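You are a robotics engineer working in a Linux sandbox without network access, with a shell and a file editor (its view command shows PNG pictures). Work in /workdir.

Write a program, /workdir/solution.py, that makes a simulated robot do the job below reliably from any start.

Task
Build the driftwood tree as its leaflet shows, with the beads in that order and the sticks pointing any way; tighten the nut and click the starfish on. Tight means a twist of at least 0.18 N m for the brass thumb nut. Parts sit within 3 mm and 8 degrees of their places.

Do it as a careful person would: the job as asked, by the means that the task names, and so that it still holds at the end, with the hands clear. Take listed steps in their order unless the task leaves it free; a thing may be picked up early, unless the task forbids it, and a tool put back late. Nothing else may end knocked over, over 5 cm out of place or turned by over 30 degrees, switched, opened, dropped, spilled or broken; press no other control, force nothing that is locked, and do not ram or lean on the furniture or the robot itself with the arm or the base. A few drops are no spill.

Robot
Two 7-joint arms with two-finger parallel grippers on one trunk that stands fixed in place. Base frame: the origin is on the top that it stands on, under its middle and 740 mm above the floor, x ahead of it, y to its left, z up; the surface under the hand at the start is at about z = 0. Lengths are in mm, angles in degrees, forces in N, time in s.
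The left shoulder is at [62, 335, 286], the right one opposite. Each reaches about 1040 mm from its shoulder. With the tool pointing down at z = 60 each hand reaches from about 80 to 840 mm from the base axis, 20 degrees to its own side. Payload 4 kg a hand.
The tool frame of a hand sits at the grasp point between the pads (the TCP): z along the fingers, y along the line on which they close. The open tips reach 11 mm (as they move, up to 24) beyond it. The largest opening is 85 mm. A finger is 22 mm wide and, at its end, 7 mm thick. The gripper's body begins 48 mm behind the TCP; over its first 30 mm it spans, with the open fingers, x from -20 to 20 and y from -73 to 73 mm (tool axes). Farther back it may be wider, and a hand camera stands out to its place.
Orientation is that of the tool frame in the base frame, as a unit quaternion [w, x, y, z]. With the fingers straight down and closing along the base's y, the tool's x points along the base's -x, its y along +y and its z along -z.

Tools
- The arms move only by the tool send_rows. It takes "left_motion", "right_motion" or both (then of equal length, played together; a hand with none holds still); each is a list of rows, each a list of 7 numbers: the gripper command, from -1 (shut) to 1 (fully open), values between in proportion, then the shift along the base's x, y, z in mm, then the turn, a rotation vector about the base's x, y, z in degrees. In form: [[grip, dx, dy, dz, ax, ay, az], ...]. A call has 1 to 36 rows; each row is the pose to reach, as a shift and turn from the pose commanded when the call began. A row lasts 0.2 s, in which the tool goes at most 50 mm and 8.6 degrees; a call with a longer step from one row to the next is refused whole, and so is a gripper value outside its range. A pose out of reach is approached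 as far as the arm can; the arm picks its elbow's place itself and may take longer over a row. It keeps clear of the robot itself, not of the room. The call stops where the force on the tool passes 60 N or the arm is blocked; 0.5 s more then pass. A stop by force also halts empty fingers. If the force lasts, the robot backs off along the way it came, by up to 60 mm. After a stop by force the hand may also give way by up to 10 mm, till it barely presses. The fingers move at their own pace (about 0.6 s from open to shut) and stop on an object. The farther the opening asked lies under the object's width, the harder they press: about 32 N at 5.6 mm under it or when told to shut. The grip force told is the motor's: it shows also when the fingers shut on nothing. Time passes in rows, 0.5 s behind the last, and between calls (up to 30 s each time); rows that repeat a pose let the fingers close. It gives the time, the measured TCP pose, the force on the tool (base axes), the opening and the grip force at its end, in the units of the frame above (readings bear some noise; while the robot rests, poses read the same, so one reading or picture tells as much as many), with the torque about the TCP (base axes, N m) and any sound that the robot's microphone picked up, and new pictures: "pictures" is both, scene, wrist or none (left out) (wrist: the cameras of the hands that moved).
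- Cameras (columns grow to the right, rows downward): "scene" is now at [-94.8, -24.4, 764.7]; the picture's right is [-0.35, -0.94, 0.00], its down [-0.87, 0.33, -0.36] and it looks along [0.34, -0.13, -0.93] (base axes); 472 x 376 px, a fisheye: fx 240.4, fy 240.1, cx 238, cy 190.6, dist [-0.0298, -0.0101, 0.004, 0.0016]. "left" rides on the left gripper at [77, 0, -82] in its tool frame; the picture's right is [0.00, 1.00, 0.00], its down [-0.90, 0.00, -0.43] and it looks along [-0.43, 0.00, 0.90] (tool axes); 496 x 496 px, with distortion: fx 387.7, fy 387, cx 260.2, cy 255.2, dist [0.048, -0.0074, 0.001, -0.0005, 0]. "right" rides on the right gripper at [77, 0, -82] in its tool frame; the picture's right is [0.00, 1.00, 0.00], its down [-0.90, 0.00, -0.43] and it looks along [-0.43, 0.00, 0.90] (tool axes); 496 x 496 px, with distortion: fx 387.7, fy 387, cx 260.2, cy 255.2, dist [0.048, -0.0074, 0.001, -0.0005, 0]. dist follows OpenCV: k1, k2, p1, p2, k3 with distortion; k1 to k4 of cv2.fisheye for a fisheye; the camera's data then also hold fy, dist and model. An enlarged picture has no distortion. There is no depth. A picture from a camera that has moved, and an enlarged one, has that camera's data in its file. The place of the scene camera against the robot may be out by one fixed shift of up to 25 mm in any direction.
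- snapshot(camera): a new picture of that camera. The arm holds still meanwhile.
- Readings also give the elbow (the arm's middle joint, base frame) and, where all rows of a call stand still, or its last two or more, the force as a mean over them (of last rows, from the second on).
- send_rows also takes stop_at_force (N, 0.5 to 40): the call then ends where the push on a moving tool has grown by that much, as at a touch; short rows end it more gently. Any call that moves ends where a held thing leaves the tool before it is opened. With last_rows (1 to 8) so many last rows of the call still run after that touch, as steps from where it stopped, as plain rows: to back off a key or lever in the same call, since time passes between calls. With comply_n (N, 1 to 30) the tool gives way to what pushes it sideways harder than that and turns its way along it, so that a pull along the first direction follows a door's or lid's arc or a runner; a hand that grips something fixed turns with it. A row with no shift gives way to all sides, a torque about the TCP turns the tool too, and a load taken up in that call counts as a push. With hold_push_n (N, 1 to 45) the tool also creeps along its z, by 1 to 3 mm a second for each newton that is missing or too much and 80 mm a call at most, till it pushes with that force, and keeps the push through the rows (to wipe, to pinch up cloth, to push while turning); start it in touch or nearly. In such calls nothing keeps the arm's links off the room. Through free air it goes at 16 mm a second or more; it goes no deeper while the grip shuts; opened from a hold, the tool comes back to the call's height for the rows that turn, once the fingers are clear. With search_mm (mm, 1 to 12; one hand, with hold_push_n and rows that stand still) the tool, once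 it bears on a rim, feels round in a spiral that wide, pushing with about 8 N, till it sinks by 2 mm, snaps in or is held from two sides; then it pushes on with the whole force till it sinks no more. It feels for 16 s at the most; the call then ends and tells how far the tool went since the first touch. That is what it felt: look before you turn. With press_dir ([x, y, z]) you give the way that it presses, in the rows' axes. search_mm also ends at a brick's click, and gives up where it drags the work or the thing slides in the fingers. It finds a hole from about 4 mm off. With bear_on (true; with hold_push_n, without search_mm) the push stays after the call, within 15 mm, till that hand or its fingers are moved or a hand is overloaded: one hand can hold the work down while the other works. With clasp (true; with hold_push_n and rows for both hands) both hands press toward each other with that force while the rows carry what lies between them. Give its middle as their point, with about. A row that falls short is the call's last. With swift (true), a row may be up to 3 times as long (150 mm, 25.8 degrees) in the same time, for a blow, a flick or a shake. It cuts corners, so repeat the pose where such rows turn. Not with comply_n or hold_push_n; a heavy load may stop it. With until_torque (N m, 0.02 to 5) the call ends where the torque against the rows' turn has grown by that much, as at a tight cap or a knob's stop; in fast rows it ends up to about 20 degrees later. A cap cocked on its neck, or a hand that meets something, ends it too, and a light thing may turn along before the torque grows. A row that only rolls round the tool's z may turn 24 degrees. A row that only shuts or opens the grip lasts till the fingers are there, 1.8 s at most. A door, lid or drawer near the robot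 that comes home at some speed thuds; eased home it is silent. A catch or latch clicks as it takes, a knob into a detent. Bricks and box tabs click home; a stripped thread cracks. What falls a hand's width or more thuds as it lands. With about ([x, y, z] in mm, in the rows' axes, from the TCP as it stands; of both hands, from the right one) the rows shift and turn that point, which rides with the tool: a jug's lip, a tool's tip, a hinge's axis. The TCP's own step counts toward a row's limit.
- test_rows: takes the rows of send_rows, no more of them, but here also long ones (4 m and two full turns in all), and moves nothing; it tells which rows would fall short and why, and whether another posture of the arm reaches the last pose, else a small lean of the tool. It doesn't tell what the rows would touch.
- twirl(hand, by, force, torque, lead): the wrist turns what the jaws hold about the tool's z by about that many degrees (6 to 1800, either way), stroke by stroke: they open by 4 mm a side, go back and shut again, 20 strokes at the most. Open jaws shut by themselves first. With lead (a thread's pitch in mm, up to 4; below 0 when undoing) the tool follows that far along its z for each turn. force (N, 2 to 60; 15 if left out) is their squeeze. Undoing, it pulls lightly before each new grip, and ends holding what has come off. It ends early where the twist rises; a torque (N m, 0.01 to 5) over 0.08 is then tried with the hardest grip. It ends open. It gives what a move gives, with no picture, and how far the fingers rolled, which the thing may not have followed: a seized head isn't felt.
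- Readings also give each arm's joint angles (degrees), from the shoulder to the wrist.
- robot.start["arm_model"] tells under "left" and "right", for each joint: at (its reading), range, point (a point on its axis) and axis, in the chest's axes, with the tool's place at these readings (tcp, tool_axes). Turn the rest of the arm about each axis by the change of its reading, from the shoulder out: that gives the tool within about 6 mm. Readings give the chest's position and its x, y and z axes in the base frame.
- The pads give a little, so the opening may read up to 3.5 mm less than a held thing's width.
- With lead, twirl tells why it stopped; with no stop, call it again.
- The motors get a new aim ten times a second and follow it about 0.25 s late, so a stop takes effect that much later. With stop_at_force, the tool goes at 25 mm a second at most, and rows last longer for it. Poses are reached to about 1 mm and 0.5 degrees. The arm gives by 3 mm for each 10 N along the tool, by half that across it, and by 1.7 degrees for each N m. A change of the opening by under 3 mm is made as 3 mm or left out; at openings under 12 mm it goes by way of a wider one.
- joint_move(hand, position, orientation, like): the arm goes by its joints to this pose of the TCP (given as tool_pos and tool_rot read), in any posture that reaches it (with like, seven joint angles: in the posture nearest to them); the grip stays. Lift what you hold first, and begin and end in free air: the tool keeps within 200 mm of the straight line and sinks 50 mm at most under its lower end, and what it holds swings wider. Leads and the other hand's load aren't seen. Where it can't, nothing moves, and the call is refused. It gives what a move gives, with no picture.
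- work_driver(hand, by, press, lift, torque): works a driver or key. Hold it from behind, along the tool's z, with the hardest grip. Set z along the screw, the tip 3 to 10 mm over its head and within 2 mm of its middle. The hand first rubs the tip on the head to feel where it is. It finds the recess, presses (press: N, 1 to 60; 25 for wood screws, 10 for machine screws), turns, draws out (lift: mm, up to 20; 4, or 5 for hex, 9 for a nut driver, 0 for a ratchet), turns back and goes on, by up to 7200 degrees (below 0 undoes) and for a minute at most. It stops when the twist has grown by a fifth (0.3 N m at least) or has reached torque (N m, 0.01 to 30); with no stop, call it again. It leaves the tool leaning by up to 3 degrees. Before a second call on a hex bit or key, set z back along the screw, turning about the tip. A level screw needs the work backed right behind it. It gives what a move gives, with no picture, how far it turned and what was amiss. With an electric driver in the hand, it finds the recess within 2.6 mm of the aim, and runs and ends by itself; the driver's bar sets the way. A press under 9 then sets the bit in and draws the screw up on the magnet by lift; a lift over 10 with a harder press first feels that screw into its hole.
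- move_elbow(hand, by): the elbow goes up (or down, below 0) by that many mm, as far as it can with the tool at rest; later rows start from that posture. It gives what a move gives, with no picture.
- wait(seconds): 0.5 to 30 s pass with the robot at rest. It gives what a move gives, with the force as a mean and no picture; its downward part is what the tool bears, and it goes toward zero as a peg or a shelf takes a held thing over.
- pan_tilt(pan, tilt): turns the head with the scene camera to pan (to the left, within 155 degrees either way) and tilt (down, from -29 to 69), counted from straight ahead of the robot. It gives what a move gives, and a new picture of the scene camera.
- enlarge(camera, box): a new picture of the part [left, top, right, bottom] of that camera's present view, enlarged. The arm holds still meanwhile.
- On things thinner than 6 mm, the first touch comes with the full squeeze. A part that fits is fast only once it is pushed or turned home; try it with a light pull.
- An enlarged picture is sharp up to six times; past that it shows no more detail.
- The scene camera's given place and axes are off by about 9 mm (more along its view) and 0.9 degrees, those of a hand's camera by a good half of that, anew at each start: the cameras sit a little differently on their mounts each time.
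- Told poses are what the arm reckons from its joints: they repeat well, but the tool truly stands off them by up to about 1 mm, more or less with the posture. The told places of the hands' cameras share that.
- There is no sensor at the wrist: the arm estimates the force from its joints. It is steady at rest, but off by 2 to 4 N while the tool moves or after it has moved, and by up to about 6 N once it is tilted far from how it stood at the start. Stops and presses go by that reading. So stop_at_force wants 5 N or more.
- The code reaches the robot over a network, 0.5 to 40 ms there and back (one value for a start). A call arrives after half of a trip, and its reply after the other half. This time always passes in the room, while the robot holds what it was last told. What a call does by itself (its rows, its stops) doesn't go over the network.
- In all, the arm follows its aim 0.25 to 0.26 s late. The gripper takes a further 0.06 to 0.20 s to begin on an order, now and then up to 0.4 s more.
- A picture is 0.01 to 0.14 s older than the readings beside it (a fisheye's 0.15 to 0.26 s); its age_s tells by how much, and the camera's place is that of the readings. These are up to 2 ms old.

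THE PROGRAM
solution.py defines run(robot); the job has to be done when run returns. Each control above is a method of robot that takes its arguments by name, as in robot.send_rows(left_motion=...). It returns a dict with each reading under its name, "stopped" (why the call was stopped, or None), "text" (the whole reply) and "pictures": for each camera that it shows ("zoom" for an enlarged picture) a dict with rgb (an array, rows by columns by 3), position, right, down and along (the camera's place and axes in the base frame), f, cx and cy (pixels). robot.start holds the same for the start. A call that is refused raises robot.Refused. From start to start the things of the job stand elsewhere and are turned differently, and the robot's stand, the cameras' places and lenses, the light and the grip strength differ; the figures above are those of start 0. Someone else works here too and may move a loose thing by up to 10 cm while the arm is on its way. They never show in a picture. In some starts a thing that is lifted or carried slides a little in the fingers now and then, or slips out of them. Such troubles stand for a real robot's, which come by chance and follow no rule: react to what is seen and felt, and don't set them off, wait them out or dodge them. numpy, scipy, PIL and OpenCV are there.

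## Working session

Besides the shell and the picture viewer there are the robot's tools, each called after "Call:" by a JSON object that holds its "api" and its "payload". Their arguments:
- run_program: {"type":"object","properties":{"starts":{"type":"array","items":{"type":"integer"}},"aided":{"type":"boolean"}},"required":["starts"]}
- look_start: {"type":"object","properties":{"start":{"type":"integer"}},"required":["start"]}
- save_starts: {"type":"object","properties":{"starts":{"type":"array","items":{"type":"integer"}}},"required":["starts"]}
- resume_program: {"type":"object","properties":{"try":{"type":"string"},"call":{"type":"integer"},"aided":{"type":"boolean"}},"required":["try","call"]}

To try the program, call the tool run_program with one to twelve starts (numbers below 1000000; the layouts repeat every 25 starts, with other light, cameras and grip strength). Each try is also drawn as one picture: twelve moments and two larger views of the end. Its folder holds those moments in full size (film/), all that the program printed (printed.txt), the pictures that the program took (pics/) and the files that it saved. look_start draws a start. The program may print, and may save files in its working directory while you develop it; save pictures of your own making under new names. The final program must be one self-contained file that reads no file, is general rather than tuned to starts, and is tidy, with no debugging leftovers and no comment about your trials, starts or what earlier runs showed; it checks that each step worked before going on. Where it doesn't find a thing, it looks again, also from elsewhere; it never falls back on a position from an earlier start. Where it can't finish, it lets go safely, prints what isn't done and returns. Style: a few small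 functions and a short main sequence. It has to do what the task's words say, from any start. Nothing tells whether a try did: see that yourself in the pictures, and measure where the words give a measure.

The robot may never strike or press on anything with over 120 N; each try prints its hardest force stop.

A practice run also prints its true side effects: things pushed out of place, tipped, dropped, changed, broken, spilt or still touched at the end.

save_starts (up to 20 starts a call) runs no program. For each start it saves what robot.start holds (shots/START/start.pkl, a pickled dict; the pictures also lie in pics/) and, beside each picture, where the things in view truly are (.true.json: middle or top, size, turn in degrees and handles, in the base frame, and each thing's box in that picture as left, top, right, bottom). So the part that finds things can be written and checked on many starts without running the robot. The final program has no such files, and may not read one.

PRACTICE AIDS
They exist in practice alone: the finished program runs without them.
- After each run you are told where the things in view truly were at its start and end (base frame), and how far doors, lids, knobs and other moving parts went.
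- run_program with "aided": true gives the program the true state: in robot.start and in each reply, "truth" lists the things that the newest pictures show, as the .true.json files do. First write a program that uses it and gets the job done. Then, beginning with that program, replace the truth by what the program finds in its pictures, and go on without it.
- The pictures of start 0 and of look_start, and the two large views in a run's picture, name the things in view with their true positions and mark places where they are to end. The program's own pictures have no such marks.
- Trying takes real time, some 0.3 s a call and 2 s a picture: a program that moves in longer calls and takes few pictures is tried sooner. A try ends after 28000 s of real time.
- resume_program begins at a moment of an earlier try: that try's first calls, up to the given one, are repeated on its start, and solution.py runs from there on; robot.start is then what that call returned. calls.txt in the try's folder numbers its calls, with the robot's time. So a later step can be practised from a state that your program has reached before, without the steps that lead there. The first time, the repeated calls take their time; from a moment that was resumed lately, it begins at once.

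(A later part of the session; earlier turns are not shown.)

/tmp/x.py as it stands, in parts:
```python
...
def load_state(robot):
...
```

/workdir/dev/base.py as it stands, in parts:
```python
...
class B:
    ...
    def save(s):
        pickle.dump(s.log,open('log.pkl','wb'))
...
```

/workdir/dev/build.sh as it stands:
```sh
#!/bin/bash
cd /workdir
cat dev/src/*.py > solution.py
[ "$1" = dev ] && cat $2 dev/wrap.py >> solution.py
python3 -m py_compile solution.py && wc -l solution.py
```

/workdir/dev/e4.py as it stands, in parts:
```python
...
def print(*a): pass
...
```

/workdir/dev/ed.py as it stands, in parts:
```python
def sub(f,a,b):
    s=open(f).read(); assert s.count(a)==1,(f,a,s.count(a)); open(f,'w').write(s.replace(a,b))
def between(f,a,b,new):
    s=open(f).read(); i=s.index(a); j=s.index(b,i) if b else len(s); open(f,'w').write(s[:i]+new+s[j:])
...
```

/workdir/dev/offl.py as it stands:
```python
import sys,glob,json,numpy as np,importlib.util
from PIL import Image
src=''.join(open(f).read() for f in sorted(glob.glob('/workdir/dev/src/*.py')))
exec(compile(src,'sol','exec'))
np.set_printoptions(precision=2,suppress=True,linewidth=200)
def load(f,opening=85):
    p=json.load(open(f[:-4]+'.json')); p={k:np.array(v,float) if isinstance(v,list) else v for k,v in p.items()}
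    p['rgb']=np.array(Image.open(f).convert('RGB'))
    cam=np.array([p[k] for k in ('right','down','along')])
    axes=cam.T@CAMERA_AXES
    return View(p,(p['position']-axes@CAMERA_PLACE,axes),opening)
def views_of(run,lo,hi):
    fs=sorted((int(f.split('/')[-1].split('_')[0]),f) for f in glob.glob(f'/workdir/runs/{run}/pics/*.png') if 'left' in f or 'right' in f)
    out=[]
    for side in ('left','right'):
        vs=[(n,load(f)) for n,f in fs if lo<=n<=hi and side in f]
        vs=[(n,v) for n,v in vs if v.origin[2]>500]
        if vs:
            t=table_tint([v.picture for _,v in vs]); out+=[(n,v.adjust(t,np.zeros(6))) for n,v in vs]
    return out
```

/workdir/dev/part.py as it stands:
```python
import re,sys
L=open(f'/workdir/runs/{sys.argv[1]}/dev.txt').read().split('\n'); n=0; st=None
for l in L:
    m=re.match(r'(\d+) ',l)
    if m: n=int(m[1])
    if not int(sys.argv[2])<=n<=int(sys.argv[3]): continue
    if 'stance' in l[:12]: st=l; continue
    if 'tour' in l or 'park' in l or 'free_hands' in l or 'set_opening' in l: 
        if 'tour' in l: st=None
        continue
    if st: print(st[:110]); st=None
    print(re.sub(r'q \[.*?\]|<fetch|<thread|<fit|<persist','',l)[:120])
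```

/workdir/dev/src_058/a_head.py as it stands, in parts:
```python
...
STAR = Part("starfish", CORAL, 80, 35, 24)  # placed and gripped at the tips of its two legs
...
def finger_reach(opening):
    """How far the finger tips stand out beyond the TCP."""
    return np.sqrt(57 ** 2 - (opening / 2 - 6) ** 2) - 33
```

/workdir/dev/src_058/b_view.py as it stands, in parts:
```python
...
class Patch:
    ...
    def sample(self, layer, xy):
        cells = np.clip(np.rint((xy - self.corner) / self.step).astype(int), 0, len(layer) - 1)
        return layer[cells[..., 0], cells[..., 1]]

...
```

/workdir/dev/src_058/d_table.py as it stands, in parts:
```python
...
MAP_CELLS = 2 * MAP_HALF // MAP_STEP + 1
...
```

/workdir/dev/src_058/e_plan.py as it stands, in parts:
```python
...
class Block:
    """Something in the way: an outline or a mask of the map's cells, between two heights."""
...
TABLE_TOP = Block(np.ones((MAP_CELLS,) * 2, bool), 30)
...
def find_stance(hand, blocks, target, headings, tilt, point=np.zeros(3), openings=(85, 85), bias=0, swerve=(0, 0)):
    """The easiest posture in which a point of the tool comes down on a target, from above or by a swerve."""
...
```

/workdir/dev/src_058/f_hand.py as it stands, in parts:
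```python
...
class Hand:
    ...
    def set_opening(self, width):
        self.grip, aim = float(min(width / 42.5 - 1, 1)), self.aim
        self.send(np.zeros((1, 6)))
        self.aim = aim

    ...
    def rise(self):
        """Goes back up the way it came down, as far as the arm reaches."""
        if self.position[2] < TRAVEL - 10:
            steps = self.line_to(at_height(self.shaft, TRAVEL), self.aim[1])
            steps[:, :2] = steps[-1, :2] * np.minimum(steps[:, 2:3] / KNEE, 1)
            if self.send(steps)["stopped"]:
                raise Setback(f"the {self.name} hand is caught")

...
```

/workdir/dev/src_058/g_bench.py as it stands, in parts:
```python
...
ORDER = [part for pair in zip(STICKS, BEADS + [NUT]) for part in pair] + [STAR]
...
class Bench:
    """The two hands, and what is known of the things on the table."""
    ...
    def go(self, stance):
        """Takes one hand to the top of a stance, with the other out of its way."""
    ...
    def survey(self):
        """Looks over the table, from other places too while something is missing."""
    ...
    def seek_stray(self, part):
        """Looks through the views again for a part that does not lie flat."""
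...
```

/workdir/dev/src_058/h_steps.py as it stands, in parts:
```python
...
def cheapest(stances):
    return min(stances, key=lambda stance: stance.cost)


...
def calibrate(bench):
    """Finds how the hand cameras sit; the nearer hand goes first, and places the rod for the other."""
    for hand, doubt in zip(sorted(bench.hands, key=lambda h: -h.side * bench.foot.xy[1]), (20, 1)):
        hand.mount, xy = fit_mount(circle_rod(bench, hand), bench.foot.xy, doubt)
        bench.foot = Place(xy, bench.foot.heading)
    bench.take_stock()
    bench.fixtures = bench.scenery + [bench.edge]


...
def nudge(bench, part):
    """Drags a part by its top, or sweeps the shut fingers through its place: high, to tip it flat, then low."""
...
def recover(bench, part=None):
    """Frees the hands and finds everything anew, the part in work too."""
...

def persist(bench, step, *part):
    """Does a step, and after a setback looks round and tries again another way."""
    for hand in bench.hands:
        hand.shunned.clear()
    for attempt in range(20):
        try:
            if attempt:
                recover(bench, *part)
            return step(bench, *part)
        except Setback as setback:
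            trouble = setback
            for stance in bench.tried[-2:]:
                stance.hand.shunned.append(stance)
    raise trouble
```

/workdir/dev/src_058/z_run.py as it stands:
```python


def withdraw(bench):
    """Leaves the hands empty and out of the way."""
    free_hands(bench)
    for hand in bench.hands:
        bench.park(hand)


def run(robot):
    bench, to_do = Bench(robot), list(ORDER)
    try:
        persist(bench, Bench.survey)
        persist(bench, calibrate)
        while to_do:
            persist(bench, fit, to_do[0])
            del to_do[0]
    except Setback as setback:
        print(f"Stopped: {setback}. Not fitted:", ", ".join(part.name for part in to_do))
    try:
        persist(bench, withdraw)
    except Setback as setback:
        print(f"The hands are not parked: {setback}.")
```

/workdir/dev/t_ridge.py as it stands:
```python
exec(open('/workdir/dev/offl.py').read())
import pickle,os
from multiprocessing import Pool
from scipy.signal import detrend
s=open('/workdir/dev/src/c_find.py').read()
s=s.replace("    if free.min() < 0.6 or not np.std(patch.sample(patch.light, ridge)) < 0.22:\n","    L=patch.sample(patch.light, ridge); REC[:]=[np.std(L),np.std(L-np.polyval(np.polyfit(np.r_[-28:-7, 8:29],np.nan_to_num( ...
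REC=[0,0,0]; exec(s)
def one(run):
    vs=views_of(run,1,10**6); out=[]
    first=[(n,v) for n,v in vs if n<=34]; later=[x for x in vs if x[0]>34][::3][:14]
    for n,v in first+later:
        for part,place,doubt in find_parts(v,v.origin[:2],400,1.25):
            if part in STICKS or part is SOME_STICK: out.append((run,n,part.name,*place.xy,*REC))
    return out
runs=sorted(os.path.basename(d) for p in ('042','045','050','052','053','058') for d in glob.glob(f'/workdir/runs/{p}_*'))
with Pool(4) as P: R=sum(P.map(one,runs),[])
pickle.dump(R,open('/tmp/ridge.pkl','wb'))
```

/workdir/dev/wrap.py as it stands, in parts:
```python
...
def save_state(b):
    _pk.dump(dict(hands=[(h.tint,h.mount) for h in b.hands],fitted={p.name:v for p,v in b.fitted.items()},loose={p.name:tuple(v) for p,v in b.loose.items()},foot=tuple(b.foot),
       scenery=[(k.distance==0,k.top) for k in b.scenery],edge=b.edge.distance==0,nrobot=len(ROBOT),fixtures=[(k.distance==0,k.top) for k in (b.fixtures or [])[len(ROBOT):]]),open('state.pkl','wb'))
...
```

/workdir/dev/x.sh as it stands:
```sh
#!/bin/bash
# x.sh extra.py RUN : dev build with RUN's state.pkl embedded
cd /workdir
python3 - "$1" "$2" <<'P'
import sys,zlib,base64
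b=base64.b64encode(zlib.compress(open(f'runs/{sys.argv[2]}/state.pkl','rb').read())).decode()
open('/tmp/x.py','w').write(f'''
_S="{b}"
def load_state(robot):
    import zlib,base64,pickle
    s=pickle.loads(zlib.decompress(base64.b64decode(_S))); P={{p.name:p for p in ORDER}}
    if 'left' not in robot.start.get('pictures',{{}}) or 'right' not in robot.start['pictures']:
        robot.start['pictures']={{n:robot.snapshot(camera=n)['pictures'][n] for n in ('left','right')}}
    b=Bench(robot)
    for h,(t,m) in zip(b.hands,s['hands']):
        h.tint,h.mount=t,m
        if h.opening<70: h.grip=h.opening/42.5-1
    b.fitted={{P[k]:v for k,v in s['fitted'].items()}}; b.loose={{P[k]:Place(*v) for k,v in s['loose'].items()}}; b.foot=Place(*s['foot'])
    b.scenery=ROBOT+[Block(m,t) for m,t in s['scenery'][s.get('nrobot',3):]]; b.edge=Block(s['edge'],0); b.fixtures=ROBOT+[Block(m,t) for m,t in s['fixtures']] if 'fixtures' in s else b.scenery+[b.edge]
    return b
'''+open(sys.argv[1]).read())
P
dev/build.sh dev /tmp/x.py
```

```bash
cd /workdir
cat > dev/edit1.py <<'E'
from ed import *
sub(C,'''    if free.min() < 0.6 or not np.std(patch.sample(patch.light, ridge)) < 0.22:
''','''    light = patch.sample(patch.light, ridge)
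    if free.min() < 0.6 or not np.std(light + light[::-1]) < 0.24:  # the sum evens out a shadow, but not speckles
''')
sub(H,'bench.fixtures = bench.scenery + [bench.edge]','bench.fixtures = bench.scenery + [Block(bench.edge.distance < 12, 0)]')
between(H,'def persist',None,'''def persist(bench, step, *part):
    """Does a step, and after a setback looks round and tries again another way."""
    trouble = None
    for hand in bench.hands:
        hand.shunned.clear()
    for _ in range(20):
        try:
            if trouble:
                print(*(f"The {p.name}:" for p in part), f"{trouble}. Trying again.")
                recover(bench, *part)
            return step(bench, *part)
        except Setback as setback:
            trouble = setback
            for stance in bench.tried[-2:]:
                stance.hand.shunned.append(stance)
    raise trouble
''')
E
tail -5 dev/src/h_steps.py; head -4 dev/src/z_run.py; cd dev; python3 edit1.py; cd ..
python3 - <<'E'
s=open('dev/t_ridge.py').read()
a=s.index('s=s.replace('); b=s.index('REC=[0,0,0]')
s=s[:a]+'''s=s.replace("    if free.min() < 0.6 or not np.std(light + light[::-1]) < 0.24:","    REC[:]=[np.std(light),np.std(light+light[::-1]),0]\\n    if free.min() < 0.6 or not np.std(light)<9:")\n'''+s[b:]
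open('dev/t_ridge.py','w').write(s.replace('Pool(4)','Pool(2)'))
E
python3 dev/t_ridge.py 2>&1 | tail -3; python3 - <<'E'
import pickle,numpy as np,collections
R=pickle.load(open('/tmp/ridge.pkl','rb')); by=collections.defaultdict(list)
for r in R: by[r[0]].append(r)
T=[];F=[]
for run,rs in by.items():
    xy=np.array([r[3:5] for r in rs])
    for r,p in zip(rs,xy):
        k=(np.linalg.norm(xy-p,axis=1)<20).sum(); (T if k>=3 else F).append(r)
a=np.array([r[5:] for r in T]); print(len(T),len(F)); print(np.percentile(a,[50,90,99,99.9,100],axis=0).round(3))
for r in sorted(F,key=lambda r:-r[6])[:7]: print(r[:3],np.round(r[3:5]),np.round(r[5:],2))
print()
for r in sorted(T,key=lambda r:-r[6])[:14]: print(r[:3],np.round(r[3:5]),np.round(r[5:],2))
E
cat > dev/e_cal.py <<'E'
def run(robot):
    robot.start['pictures']={n:robot.snapshot(camera=n)['pictures'][n] for n in ('left','right')}
    b=Bench(robot); b.survey(); calibrate(b)
E
dev/build.sh dev dev/e_cal.py; sed -n 478,500p runs/058_start907/calls.txt | tr '\n' ';'
```

```text
        except Setback as setback:
            trouble = setback
            for stance in bench.tried[-2:]:
                stance.hand.shunned.append(stance)
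    raise trouble


def withdraw(bench):
    """Leaves the hands empty and out of the way."""
1969 89
[[0.042 0.026 0.   ]
 [0.113 0.047 0.   ]
 [0.278 0.081 0.   ]
 [0.334 0.419 0.   ]
 [0.617 0.608 0.   ]]
('053_start810', 28, 'stick') [ 255. -346.] [0.3  0.45 0.  ]
('045_start509', 73, 'stick') [280.  98.] [0.26 0.34 0.  ]
('045_start519', 13, 'stick') [231. -33.] [0.18 0.2  0.  ]
('053_start806', 12, 'stick') [287. -49.] [0.25 0.19 0.  ]
('050_start624', 231, 'short stick') [248. 305.] [0.13 0.12 0.  ]
('050_start605', 15, 'shortest stick') [207. 419.] [0.08 0.08 0.  ]
('050_start618', 23, 'shortish stick') [ 122. -210.] [0.03 0.05 0.  ]

('058_start905', 13, 'longest stick') [390. 289.] [0.62 0.61 0.  ]
('052_start724', 13, 'longest stick') [425. 245.] [0.32 0.44 0.  ]
('042_start406', 146, 'short stick') [308.  68.] [0.33 0.42 0.  ]
('042_start406', 28, 'shortest stick') [309.  67.] [0.33 0.42 0.  ]
('045_start509', 30, 'long stick') [ 194. -228.] [0.27 0.39 0.  ]
('050_start624', 231, 'stick') [267. 321.] [0.22 0.3  0.  ]
('045_start513', 18, 'shortest stick') [246. 418.] [0.35 0.27 0.  ]
('042_start405', 18, 'shortest stick') [205. 414.] [0.31 0.27 0.  ]
('050_start624', 238, 'shortest stick') [268. 321.] [0.24 0.25 0.  ]
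('042_start420', 30, 'long stick') [ 267. -181.] [0.27 0.23 0.  ]
('053_start809', 355, 'stick') [183. -34.] [0.1  0.18 0.  ]
('050_start624', 288, 'shortest stick') [268. 319.] [0.2  0.17 0.  ]
('042_start402', 12, 'stick') [146. -23.] [0.31 0.17 0.  ]
('050_start624', 238, 'stick') [202. 233.] [0.07 0.12 0.  ]
1315 solution.py
478 1011.1 s send_rows;479 1012.5 s send_rows;480 1013.6 s send_rows;481 1017.1 s joint_move;482 1018.0 s send_rows;483 1020.0 s send_rows;484 1020.0 s snapshot;485 1021.4 s send_rows;486 1021.4 s snapshot;487 1022.5 s send_rows;488 1023.2 s send_rows;489 1025.0 s send_rows;490 1026.4 s send_rows;491 1027.8 s send_rows;492 1029.0 s send_rows;493 1030.9 s send_rows;494 1032.2 s send_rows;495 1036.6 s joint_move;496 1036.6 s snapshot;497 1041.4 s joint_move;498 1041.4 s snapshot;499 1043.3 s joint_move;500 1043.3 s snapshot;
```

Call:
{"api": "resume_program", "payload": {"try": "058_start907", "call": 1}}

```text
start 907: the program ran to its end; ended at 122 s after 58 calls; force stops 0; side effects: none; picture: runs/059_start907/film.png
truly, at the start (base frame, mm): stone foot middle [337.0, -13.0, 114.0], turned -104.0 degrees; longest driftwood stick middle [446.0, 344.0, 8.0], turned 80.0 degrees; green sea glass bead middle [435.0, -378.0, 6.0], turned 90.0 degrees; long driftwood stick middle [304.0, -226.0, 8.0], turned -90.0 degrees; blue sea glass bead middle [445.0, -299.0, 6.0], turned -37.0 degrees; longish driftwood stick middle [206.0, 204.0, 8.0], turned 64.0 degrees; white sea glass bead middle [166.0, -294.0, 6.0], turned -155.0 degrees; shortish driftwood stick middle [192.0, -83.0, 8.0], turned 85.0 degrees; brown sea glass bead middle [223.0, -258.0, 6.0], turned 5.0 degrees; short driftwood stick middle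 [342.0, 181.0, 8.0], turned 130.0 degrees; teal sea glass bead middle [470.0, -63.0, 6.0], turned -92.0 degrees; shortest driftwood stick middle [301.0, 339.0, 8.0], turned -25.0 degrees; brass thumb nut middle [489.0, -170.0, 6.0], turned 87.0 degrees; starfish topper middle [402.0, -221.0, 8.0], turned 75.0 degrees; driftwood tree leaflet middle [608.0, 77.0, 133.0], turned -89.0 degrees
truly, at the end (base frame, mm): stone foot middle [337.0, -13.0, 114.0], turned -104.0 degrees; longest driftwood stick middle [446.0, 344.0, 8.0], turned 80.0 degrees; green sea glass bead middle [435.0, -378.0, 6.0], turned 90.0 degrees; long driftwood stick middle [304.0, -226.0, 8.0], turned -90.0 degrees; blue sea glass bead middle [445.0, -299.0, 6.0], turned -37.0 degrees; longish driftwood stick middle [206.0, 204.0, 8.0], turned 64.0 degrees; white sea glass bead middle [166.0, -294.0, 6.0], turned -155.0 degrees; shortish driftwood stick middle [192.0, -83.0, 8.0], turned 85.0 degrees; brown sea glass bead middle [223.0, -258.0, 6.0], turned 5.0 degrees; short driftwood stick middle [342.0, 181.0, 8.0], turned 130.0 degrees; shortest driftwood stick middle [301.0, 339.0, 8.0], turned -25.0 degrees; brass thumb nut middle [489.0, -170.0, 6.0], turned 87.0 degrees; starfish topper middle [402.0, -221.0, 8.0], turned 75.0 degrees; driftwood tree leaflet middle [608.0, 77.0, 133.0], turned -89.0 degrees
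```

```bash
cd /workdir; cat > dev/e_mast.py <<'E'
def run(robot):
    b=load_state(robot)
    for p,y in zip(ORDER,(-119,0,-75,0,59,0,-120,0,61,0,-61,0)): b.fitted[p]=y; del b.loose[p]
    b.misses=0; b.loose.pop(STAR)
    for h in b.hands: h.rise()
    b.survey(); print(b.loose)
    if STAR not in b.loose: b.seek_stray(STAR); print(b.loose)
    save_state(b); import shutil; shutil.copy('state.pkl','state0.pkl')
    try: nudge(b,STAR)
    except Setback: pass
    robot.snapshot(camera='left'); robot.snapshot(camera='right'); robot.snapshot(camera='scene')
E
dev/x.sh dev/e_mast.py 059_start907
```

```text
1337 solution.py
```

Call:
{"api": "resume_program", "payload": {"try": "058_start907", "call": 493}}

```text
start 907: the program ran to its end; ended at 1106 s after 36 calls; force stops 0; side effects: none; picture: runs/060_start907/film.png
truly, at the start (base frame, mm): stone foot middle [337.0, -13.0, 114.0], turned -104.0 degrees; longest driftwood stick middle [446.0, 344.0, 8.0], turned 80.0 degrees; green sea glass bead middle [435.0, -378.0, 6.0], turned 90.0 degrees; long driftwood stick middle [304.0, -226.0, 8.0], turned -90.0 degrees; blue sea glass bead middle [445.0, -299.0, 6.0], turned -37.0 degrees; longish driftwood stick middle [206.0, 204.0, 8.0], turned 64.0 degrees; white sea glass bead middle [166.0, -294.0, 6.0], turned -155.0 degrees; shortish driftwood stick middle [192.0, -83.0, 8.0], turned 85.0 degrees; brown sea glass bead middle [223.0, -258.0, 6.0], turned 5.0 degrees; short driftwood stick middle [342.0, 181.0, 8.0], turned 130.0 degrees; teal sea glass bead middle [470.0, -63.0, 6.0], turned -92.0 degrees; shortest driftwood stick middle [301.0, 339.0, 8.0], turned -25.0 degrees; brass thumb nut middle [489.0, -170.0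, 6.0], turned 87.0 degrees; starfish topper middle [402.0, -221.0, 8.0], turned 75.0 degrees; driftwood tree leaflet middle [608.0, 77.0, 133.0], turned -89.0 degrees
truly, at the end (base frame, mm): stone foot middle [337.0, -13.0, 114.0], turned -104.0 degrees; longest driftwood stick middle [337.0, -13.0, 52.0], turned -119.0 degrees; long driftwood stick middle [337.0, -13.0, 80.0], turned -75.0 degrees; longish driftwood stick middle [337.0, -12.0, 108.0], turned 59.0 degrees; shortish driftwood stick middle [337.0, -14.0, 136.0], turned -120.0 degrees; short driftwood stick middle [337.0, -12.0, 164.0], turned 61.0 degrees; shortest driftwood stick middle [338.0, -15.0, 192.0], turned -61.0 degrees; brass thumb nut middle [337.0, -13.0, 205.0], turned 110.0 degrees; starfish topper middle [-8.0, -61.0, 8.0], turned -120.0 degrees; palm trunk middle [260.0, 545.0, 37.0], turned -90.0 degrees; palm trunk middle [260.0, 485.0, 37.0], turned -90.0 degrees; palm crown middle [350.0, 519.0, 15.0], turned -90.0 degrees
{Part(name='starfish', tint=(0.7, -0.59), length=80, width=35, height=24): Place(xy=array([-23.92099817, -53.86851289]), heading=np.float64(149.06432610760595))}
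31 the right arm did not get through (out of reach)
```

```bash
cd /workdir; grep -v "tour\|stance.*tilt 25" runs/060_start907/dev.txt | cut -c1-620 | tail -9; ls runs/060_start907/pics | tail -6; python3 - <<'E'
from PIL import Image
import glob
fs=sorted(glob.glob('runs/060_start907/pics/*.png'))
fs=[f for f in fs if 'right' in f][-1:]+[f for f in fs if 'scene' in f][-1:]+['runs/058_start902/pics/423_left.png']
im=Image.new('RGB',(1500,500))
for i,f in enumerate(fs): im.paste(Image.open(f).convert('RGB'),(500*i,0))
im.save('dev/m.png')
E
```

```text
   stance right cost 10.6 head 30.0 tilt 50 [-92.6 -62.1  26.6] [   9  -18 -138  100   32   91 -122]
26 r hop<swing<go<_go<nudge t 1094.2 [-92.2 -62.1 360.1] w 0.0 F [2.  1.4 0.9] q [  11  -20 -131  100   31   88 -118] 
27 r move<nudge t 1096.2 [-92.5 -62.3 175.8] w 0.0 F [2.2 1.  0. ] q [   4  -39 -137  115   23   59 -129] 
28 r lower<nudge t 1101.5 [-92.4 -62.1  56.8] w 0.0 F [0.9 1.7 0.5] q [   0  -55 -142  117   18   43 -134] 
29 r lower<nudge t 1102.5 [-92.2 -61.9  43.2] w 0.0 F [1.  2.1 0.4] q [   0  -57 -142  117   17   41 -134] 
30 r lower<nudge t 1105.0 [-48.  -63.2  43.3] w 0.0 F [0.8 1.5 1.3] q [  -1  -57 -140  125   19   33 -135] right hand out of reach, approached as far as the arm can: row 3 (row 3: the arm would meet the robot's body; short by 20.0 mm and 0.0 degrees)
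31 r move<nudge t 1106.1 [-113.   -61.9   43.7] w 0.0 F [1.8 1.1 0.3] q [   0  -57 -144  113   17   45 -135] 
   SETBACK the right arm did not get through (out of reach)
rss 219
579_left.json
579_left.png
580_right.json
580_right.png
581_scene.json
581_scene.png
```

View /workdir/dev/m.png

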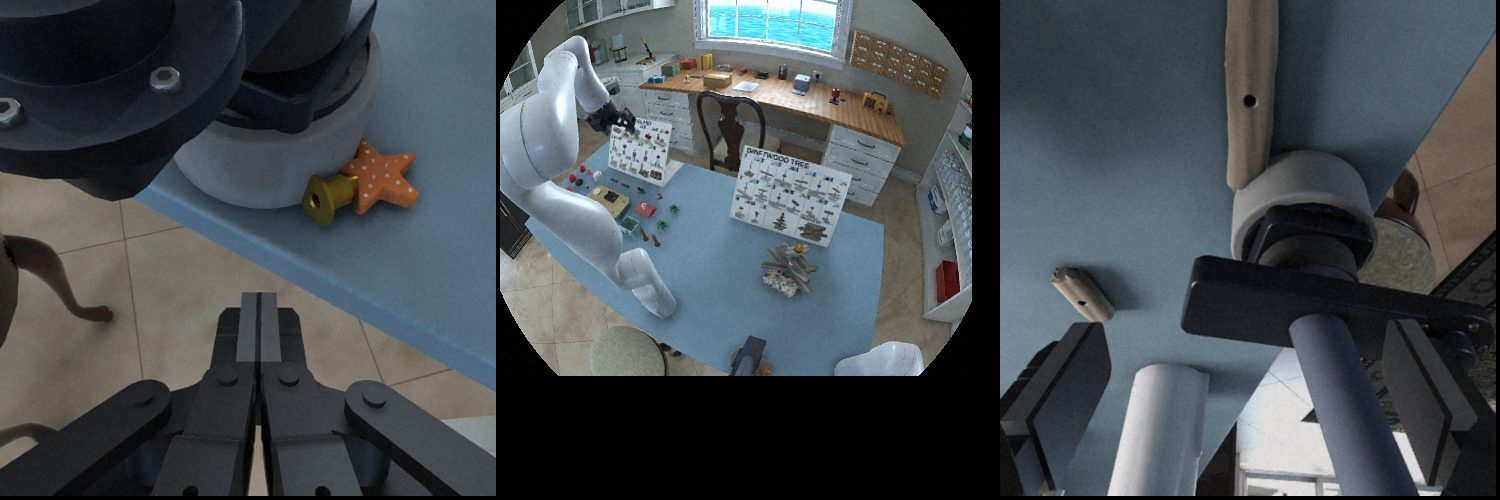

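```bash
cd /workdir; cp runs/060_start907/state0.pkl runs/060_start907/state.pkl; cat > dev/e_mast.py <<'E'
def run(robot):
    import re
    b=load_state(robot)
    for h in b.hands: h.rise()
    for hd,tilt in ((270,-22),(90,50),(90,23),(135,50),(180,50),(180,23),(315,-22),(0,-22)):
        tip=np.array([-11*np.sign(tilt),0,finger_reach(0)])
        st=cheapest(find_stance(h,[TABLE_TOP.__class__(np.zeros((MAP_CELLS,)*2,bool),0)],np.array([40,-150,12.]),[hd],tilt,tip,(0,0)) for h in b.hands)
        if st.cost==np.inf: print(hd,tilt,'no stance'); continue
        try:
            st.hand.set_opening(0); h=b.go(st)
        except Setback as e: continue
        out=[]
        for tgt in ((-7,-64,12),(20,-60,12)):
            goal=np.array(tgt,float)-st.top.axes@tip
            rows=[[-1,*(st.position-h.position),0,0,0],[-1,*(goal-h.position),0,0,0]]
            r=robot.test_rows(**{h.name+'_motion':[[float(x) for x in w] for w in rows]})
            out.append(r['text'][:170].replace('\n',' '))
        print(hd,tilt,h.name,round(st.cost,1),*out,sep=' | ')
E
dev/x.sh dev/e_mast.py 060_start907
```

```text
1344 solution.py
```

Call:
{"api": "resume_program", "payload": {"try": "058_start907", "call": 493}}

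```text
start 907: the program ran to its end; ended at 1050 s after 19 calls; force stops 0; side effects: none; picture: runs/061_start907/film.png
truly, at the start (base frame, mm): stone foot middle [337.0, -13.0, 114.0], turned -104.0 degrees; longest driftwood stick middle [446.0, 344.0, 8.0], turned 80.0 degrees; green sea glass bead middle [435.0, -378.0, 6.0], turned 90.0 degrees; long driftwood stick middle [304.0, -226.0, 8.0], turned -90.0 degrees; blue sea glass bead middle [445.0, -299.0, 6.0], turned -37.0 degrees; longish driftwood stick middle [206.0, 204.0, 8.0], turned 64.0 degrees; white sea glass bead middle [166.0, -294.0, 6.0], turned -155.0 degrees; shortish driftwood stick middle [192.0, -83.0, 8.0], turned 85.0 degrees; brown sea glass bead middle [223.0, -258.0, 6.0], turned 5.0 degrees; short driftwood stick middle [342.0, 181.0, 8.0], turned 130.0 degrees; teal sea glass bead middle [470.0, -63.0, 6.0], turned -92.0 degrees; shortest driftwood stick middle [301.0, 339.0, 8.0], turned -25.0 degrees; brass thumb nut middle [489.0, -170.0, 6.0], turned 87.0 degrees; starfish topper middle [402.0, -221.0, 8.0], turned 75.0 degrees; driftwood tree leaflet middle [608.0, 77.0, 133.0], turned -89.0 degrees
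truly, at the end (base frame, mm): stone foot middle [337.0, -13.0, 114.0], turned -104.0 degrees; longest driftwood stick middle [337.0, -13.0, 52.0], turned -119.0 degrees; long driftwood stick middle [337.0, -13.0, 80.0], turned -75.0 degrees; longish driftwood stick middle [337.0, -12.0, 108.0], turned 59.0 degrees; shortish driftwood stick middle [337.0, -14.0, 136.0], turned -120.0 degrees; short driftwood stick middle [337.0, -12.0, 164.0], turned 61.0 degrees; shortest driftwood stick middle [338.0, -15.0, 192.0], turned -61.0 degrees; brass thumb nut middle [337.0, -13.0, 205.0], turned 110.0 degrees; starfish topper middle [-8.0, -61.0, 8.0], turned -120.0 degrees
270 -22 no stance
90 50 no stance
90 23 no stance
135 50 no stance
180 | 50 | left | 0.3 | left hand would fall short: row 2 (row 2: the arm would meet the robot's body; short by 14.0 mm and 0.0 degrees; no clear posture reaches the last pose from here) | left hand would fall short: row 2 (row 2: the arm would meet the robot's body; short by 6.0 mm and 0.0 degrees; no clear posture reaches the last pose from here)
180 | 23 | left | 1.4 | left hand would fall short: row 2 (row 2: the arm would meet the robot's body; short by 26.0 mm and 0.0 degrees; no clear posture reaches the last pose from here) | left hand would fall short: row 2 (row 2: the arm would meet the robot's body; short by 11.0 mm and 0.0 degrees; no clear posture reaches the last pose from here)
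315 | -22 | left | 17.0 | left hand would fall short: row 2 (row 2: the arm would meet the robot's body; short by 11.0 mm and 0.0 degrees; no clear posture reaches the last pose from here) | left hand would fall short: row 2 (row 2: the arm would meet the robot's body; short by 10.0 mm and 0.0 degrees; no clear posture reaches the last pose from here)
0 | -22 | left | 0.3 | left hand would fall short: row 2 (row 2: the arm would meet the robot's body; short by 26.0 mm and 0.0 degrees; no clear posture reaches the last pose from here) | left hand would fall short: row 2 (row 2: the arm would meet the robot's body; short by 11.0 mm and 0.0 degrees; no clear posture reaches the last pose from here)
```

```bash
cd /workdir && ls dev dev/src && wc -l dev/src/*.py && cat dev/build.sh
```

```text
dev:
base.py
build.sh
check.py
col.py
ctx.sh
data.py
e1.py
e2.py
e3.py
e4.py
e_cal.py
e_click.py
e_drag.py
e_mast.py
e_nut.py
e_probe.py
e_put.py
e_sq.py
e_star.py
ed.py
edit1.py
final_053.py
final_058.py
lm.py
m.png
m2.png
m_a.png
m_b.png
m_c.png
m_d.png
mont.py
offl.py
pack.py
part.py
pics.py
pm.py
seq.py
show.py
slides.py
slips.py
src
src_029
src_033
src_042
src_045
src_050
src_052
src_053
src_058
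src_dbg
t1.py
t_902.py
t_cal.py
t_edge.py
t_find.py
t_find2.py
t_flip.py
t_head.py
t_hole.py
t_leaf.py
t_leaf2.py
t_len.py
t_mem.py
t_off.py
t_plan.py
t_ridge.py
t_slip.py
t_state.py
t_stock.py
t_stray.py
t_swivel.py
t_table.py
t_tip.py
t_top.py
t_x.py
tab.py
v2.py
wrap.py
x.sh
x_jm.py
x_nut.py
x_nut2.py
x_star0.py
x_star1.py
x_star2.py
x_star3.py
x_star4.py
x_star5.py
x_star6.py

dev/src:
a_head.py
b_view.py
c_find.py
d_table.py
e_plan.py
f_hand.py
g_bench.py
h_steps.py
z_run.py
   85 dev/src/a_head.py
  109 dev/src/b_view.py
  125 dev/src/c_find.py
   79 dev/src/d_table.py
  180 dev/src/e_plan.py
  122 dev/src/f_hand.py
  113 dev/src/g_bench.py
  416 dev/src/h_steps.py
   23 dev/src/z_run.py
 1252 total
#!/bin/bash
cd /workdir
cat dev/src/*.py > solution.py
[ "$1" = dev ] && cat $2 dev/wrap.py >> solution.py
python3 -m py_compile solution.py && wc -l solution.py
```

```bash
cd /workdir && cat dev/src/a_*.py dev/src/f_hand.py
```

```text
"""Builds the driftwood tree: sticks and beads down the rod, the nut tight, the starfish on top.

Lengths are in mm, angles in degrees, places in the base frame. A heading is the level direction
in which the hand camera stands off the fingers; a tilt leans the fingers that way.
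"""
from collections import namedtuple
from contextlib import suppress
from functools import reduce
from itertools import accumulate, product

import cv2
import numpy as np
from scipy import ndimage
from scipy.optimize import least_squares
from scipy.spatial.transform import Rotation

# The kit. A tint is [log(red / green), log(blue / green)], less that of the table top.
Part = namedtuple("Part", "name tint length width height")
TABLE, WOOD, STONE, COLLAR = (0, 0), (0.24, -0.19), (0.22, -0.20), (0.30, -0.25)
BRASS, CORAL = (0.43, -1.14), (0.70, -0.59)
STICKS = [Part(name + " stick", WOOD, length, 28, 16) for name, length in (
    ("longest", 225), ("long", 196), ("longish", 166),
    ("shortish", 133), ("short", 106), ("shortest", 75))]
SOME_STICK = Part("stick", WOOD, 0, 28, 16)  # one whose length cannot be told
BEADS = [Part(name + " bead", tint, 24, 24, 12) for name, tint in (
    ("green", (-0.41, -0.43)), ("blue", (-0.30, 0.44)), ("white", (0.13, -0.11)),
    ("brown", (0.64, -0.47)), ("teal", (-0.61, -0.08)))]
NUT = Part("nut", BRASS, 27, 27, 11)
STAR = Part("starfish", CORAL, 80, 35, 24)  # placed and gripped at the tips of its two legs
STAR_MIDDLE, STAR_MOUTH, STAR_LEAN = -19.5, np.array([14.5, 0, 12]), 97  # as it lies, from there along its heading
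FOOT_SIDE, FOOT_TOP, COLLAR_TOP, ROD_TOP, ROD_RADIUS = 125, 28, 44, 227, 3
THREAD_START = 206  # how far the nut slides down the rod
STAR_GRIP, STAR_THICKNESS = 250, 9  # where the finger tips take the starfish on the rod, and what they find
LEAFLET_WIDTH, LEAFLET_DEPTH, LEAFLET_TOP = 420, 193, 265

UP = np.array([0.0, 0.0, 1.0])
Place = namedtuple("Place", "xy heading")


class Setback(Exception):
    """A step did not work out; it may when tried again."""


# ---------------------------------------------------------------- geometry

def turn(axis, angle):
    """The rotation matrix about a base axis, or a stack of them."""
    skew, angle = np.cross(np.eye(3), np.eye(3)["xyz".index(axis)]), np.radians(angle)[..., None, None]
    return np.eye(3) + np.sin(angle) * skew + (1 - np.cos(angle)) * (skew @ skew)


def attitude(heading, tilt):
    """The tool's axes at a heading and a tilt from straight down."""
    return turn("z", heading) @ turn("y", -tilt) @ np.diag([1.0, -1.0, -1.0])


def unit(heading):
    angle = np.radians(heading)
    return np.stack([np.cos(angle), np.sin(angle)], axis=-1)


def bearing(vector):
    return float(np.degrees(np.arctan2(vector[1], vector[0])))


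def wrap(angle, period=360):
    return (angle + period / 2) % period - period / 2


def at_height(xy, z):
    return np.array([xy[0], xy[1], z], float)


def apart(a, b):
    return np.linalg.norm(np.asarray(a) - np.asarray(b), axis=-1)


def corners(xy, heading, length, width):
    along, across = unit(heading) * length / 2, unit(heading + 90) * width / 2
    return xy + np.array([along + across, along - across, -along - across, -along + across])


def finger_reach(opening):
    """How far the finger tips stand out beyond the TCP."""
    return np.sqrt(57 ** 2 - (opening / 2 - 6) ** 2) - 33


# ---------------------------------------------------------------- the hands

class Hand:
    """One arm with its gripper and camera."""

    def __init__(self, robot, name):
        self.robot, self.name, self.side = robot, name, 1 if name == "left" else -1
        self.tint, self.mount = TABLE, np.zeros(6)
        self.grip, self.load, self.parked, self.shunned = 1.0, None, False, []
        self.heard = ""
        self.note(robot.start)
        self.shaft = self.position[:2]  # where it last was at travel height

    def note(self, reply):
        w, x, y, z = reply[self.name + "_tool_rot"]
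        self.axes = Rotation.from_quat([x, y, z, w]).as_matrix()
        self.position, self.joints, self.force, self.opening = (
            np.array(reply[f"{self.name}_{key}"], float)
            for key in ("tool_pos", "joint angles", "wrist_force", "gripper_width"))
        self.aim = self.position, self.axes
        self.heard += str(reply.get("heard", ""))

    def do(self, control, **arguments):
        """Calls a control of the robot, takes in the readings, and checks that the load is still held."""
        try:
            reply = getattr(self.robot, control)(**arguments)
        except self.robot.Refused as refusal:
            raise Setback(f"{control} was refused: {refusal}") from None
        self.note(reply)
        if self.load and self.opening < self.load.part.width - 8:
            self.load = None
            raise Setback("it slipped out of the fingers")
        return reply

    def send(self, steps, **options):
        return self.do("send_rows", **{self.name + "_motion": [[self.grip, *map(float, s)] for s in steps]}, **options)

    def line_to(self, position, axes):
        way = np.r_[position - self.aim[0], Rotation.from_matrix(axes @ self.aim[1].T).as_rotvec(degrees=True)]
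        count = 1 + int(max(np.linalg.norm(way[:3]) / 30, np.linalg.norm(way[3:]) / 7))
        return np.outer(np.arange(1, count + 1) / count, way)

    def arrive(self, reply, position, axes):
        if reply["stopped"] or apart(position, self.position) > 5:
            raise Setback(f"the {self.name} arm did not get through ({reply['stopped'] or 'out of reach'})")
        self.aim = position, axes

    def move(self, position, axes=None):
        """Goes straight to a pose through free air."""
        axes = self.aim[1] if axes is None else axes
        self.arrive(self.send(self.line_to(position, axes)), position, axes)

    def lower(self, position, force):
        """Goes down to a place, unless a force stops it twice; tells how far above the place it ends."""
        axes = self.aim[1]
        for _ in range(2):
            if not self.send(self.line_to(position, axes), stop_at_force=force)["stopped"]:
                self.aim = position, axes
                break
        return self.position[2] - position[2]

    def set_opening(self, width):
        self.grip, aim = float(min(width / 42.5 - 1, 1)), self.aim
        self.send(np.zeros((1, 6)))
        self.aim = aim

    def let_go(self, play):
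        self.load = None
        self.set_opening(self.opening + 2 + play)

    def twirl(self, angle, torque):
        """Turns the nut between the fingers; tells why that ended early, if it did."""
        reason = self.do("twirl", hand=self.name, by=angle, lead=0.5, torque=torque)["stopped"] or ""
        self.grip = float(self.opening / 42.5 - 1)
        if "nothing" in reason:
            raise Setback("the fingers did not close on the nut")
        return reason

    def rise(self):
        """Goes back up the way it came down, as far as the arm reaches."""
        if self.position[2] < TRAVEL - 10:
            steps = self.line_to(at_height(self.shaft, TRAVEL), self.aim[1])
            steps[:, :2] = steps[-1, :2] * np.minimum(steps[:, 2:3] / KNEE, 1)
            if self.send(steps)["stopped"]:
                raise Setback(f"the {self.name} hand is caught")

    def hop(self, posture):
        position, axes, joints = posture
        quaternion = np.roll(Rotation.from_matrix(axes).as_quat(), 1)
        self.arrive(self.do("joint_move", hand=self.name, position=position.tolist(),
                            orientation=quaternion.tolist(), like=joints.tolist()), position, axes)
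        self.shaft = position[:2]

    def swing(self, goal, blocks):
        """Goes by the joints, at travel height, to a posture; in short hops with a load, or where it must."""
        self.rise()
        if self.load and goal is self.load.origin.top:
            return None
        if not self.load and self.position[2] > TRAVEL - 40:
            with suppress(Setback):
                return self.hop(goal)
        for posture in hopping_way(self, blocks, goal):
            if abs(posture.joints - self.joints).max() > 25:
                self.hop(posture)
        self.hop(goal)

    def look(self, centre=None, half=0):
        """A view from here; with a centre, one enlarged to about half mm round it."""
        if centre is None:
            return self.view(self.robot.snapshot(camera=self.name)["pictures"][self.name])
        lens, origin = self.robot.start["pictures"][self.name], self.position + self.axes @ CAMERA_PLACE
        right, down, along = CAMERA_AXES @ self.axes.T
        whole = self.view({**lens, "position": origin, "right": right, "down": down, "along": along})
        size = np.clip(half * lens["f"] / apart(centre, origin), 42, 240)
        middle = np.clip(whole.pixel(centre), size, len(lens["rgb"]) - 1 - size)
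        box = [int(edge) for edge in (*(middle - size), *(middle + size))]
        return self.view(self.robot.enlarge(camera=self.name, box=box)["pictures"]["zoom"])

    def view(self, picture):
        return View(picture, (self.position, self.axes), self.opening, self.tint, self.mount)
```

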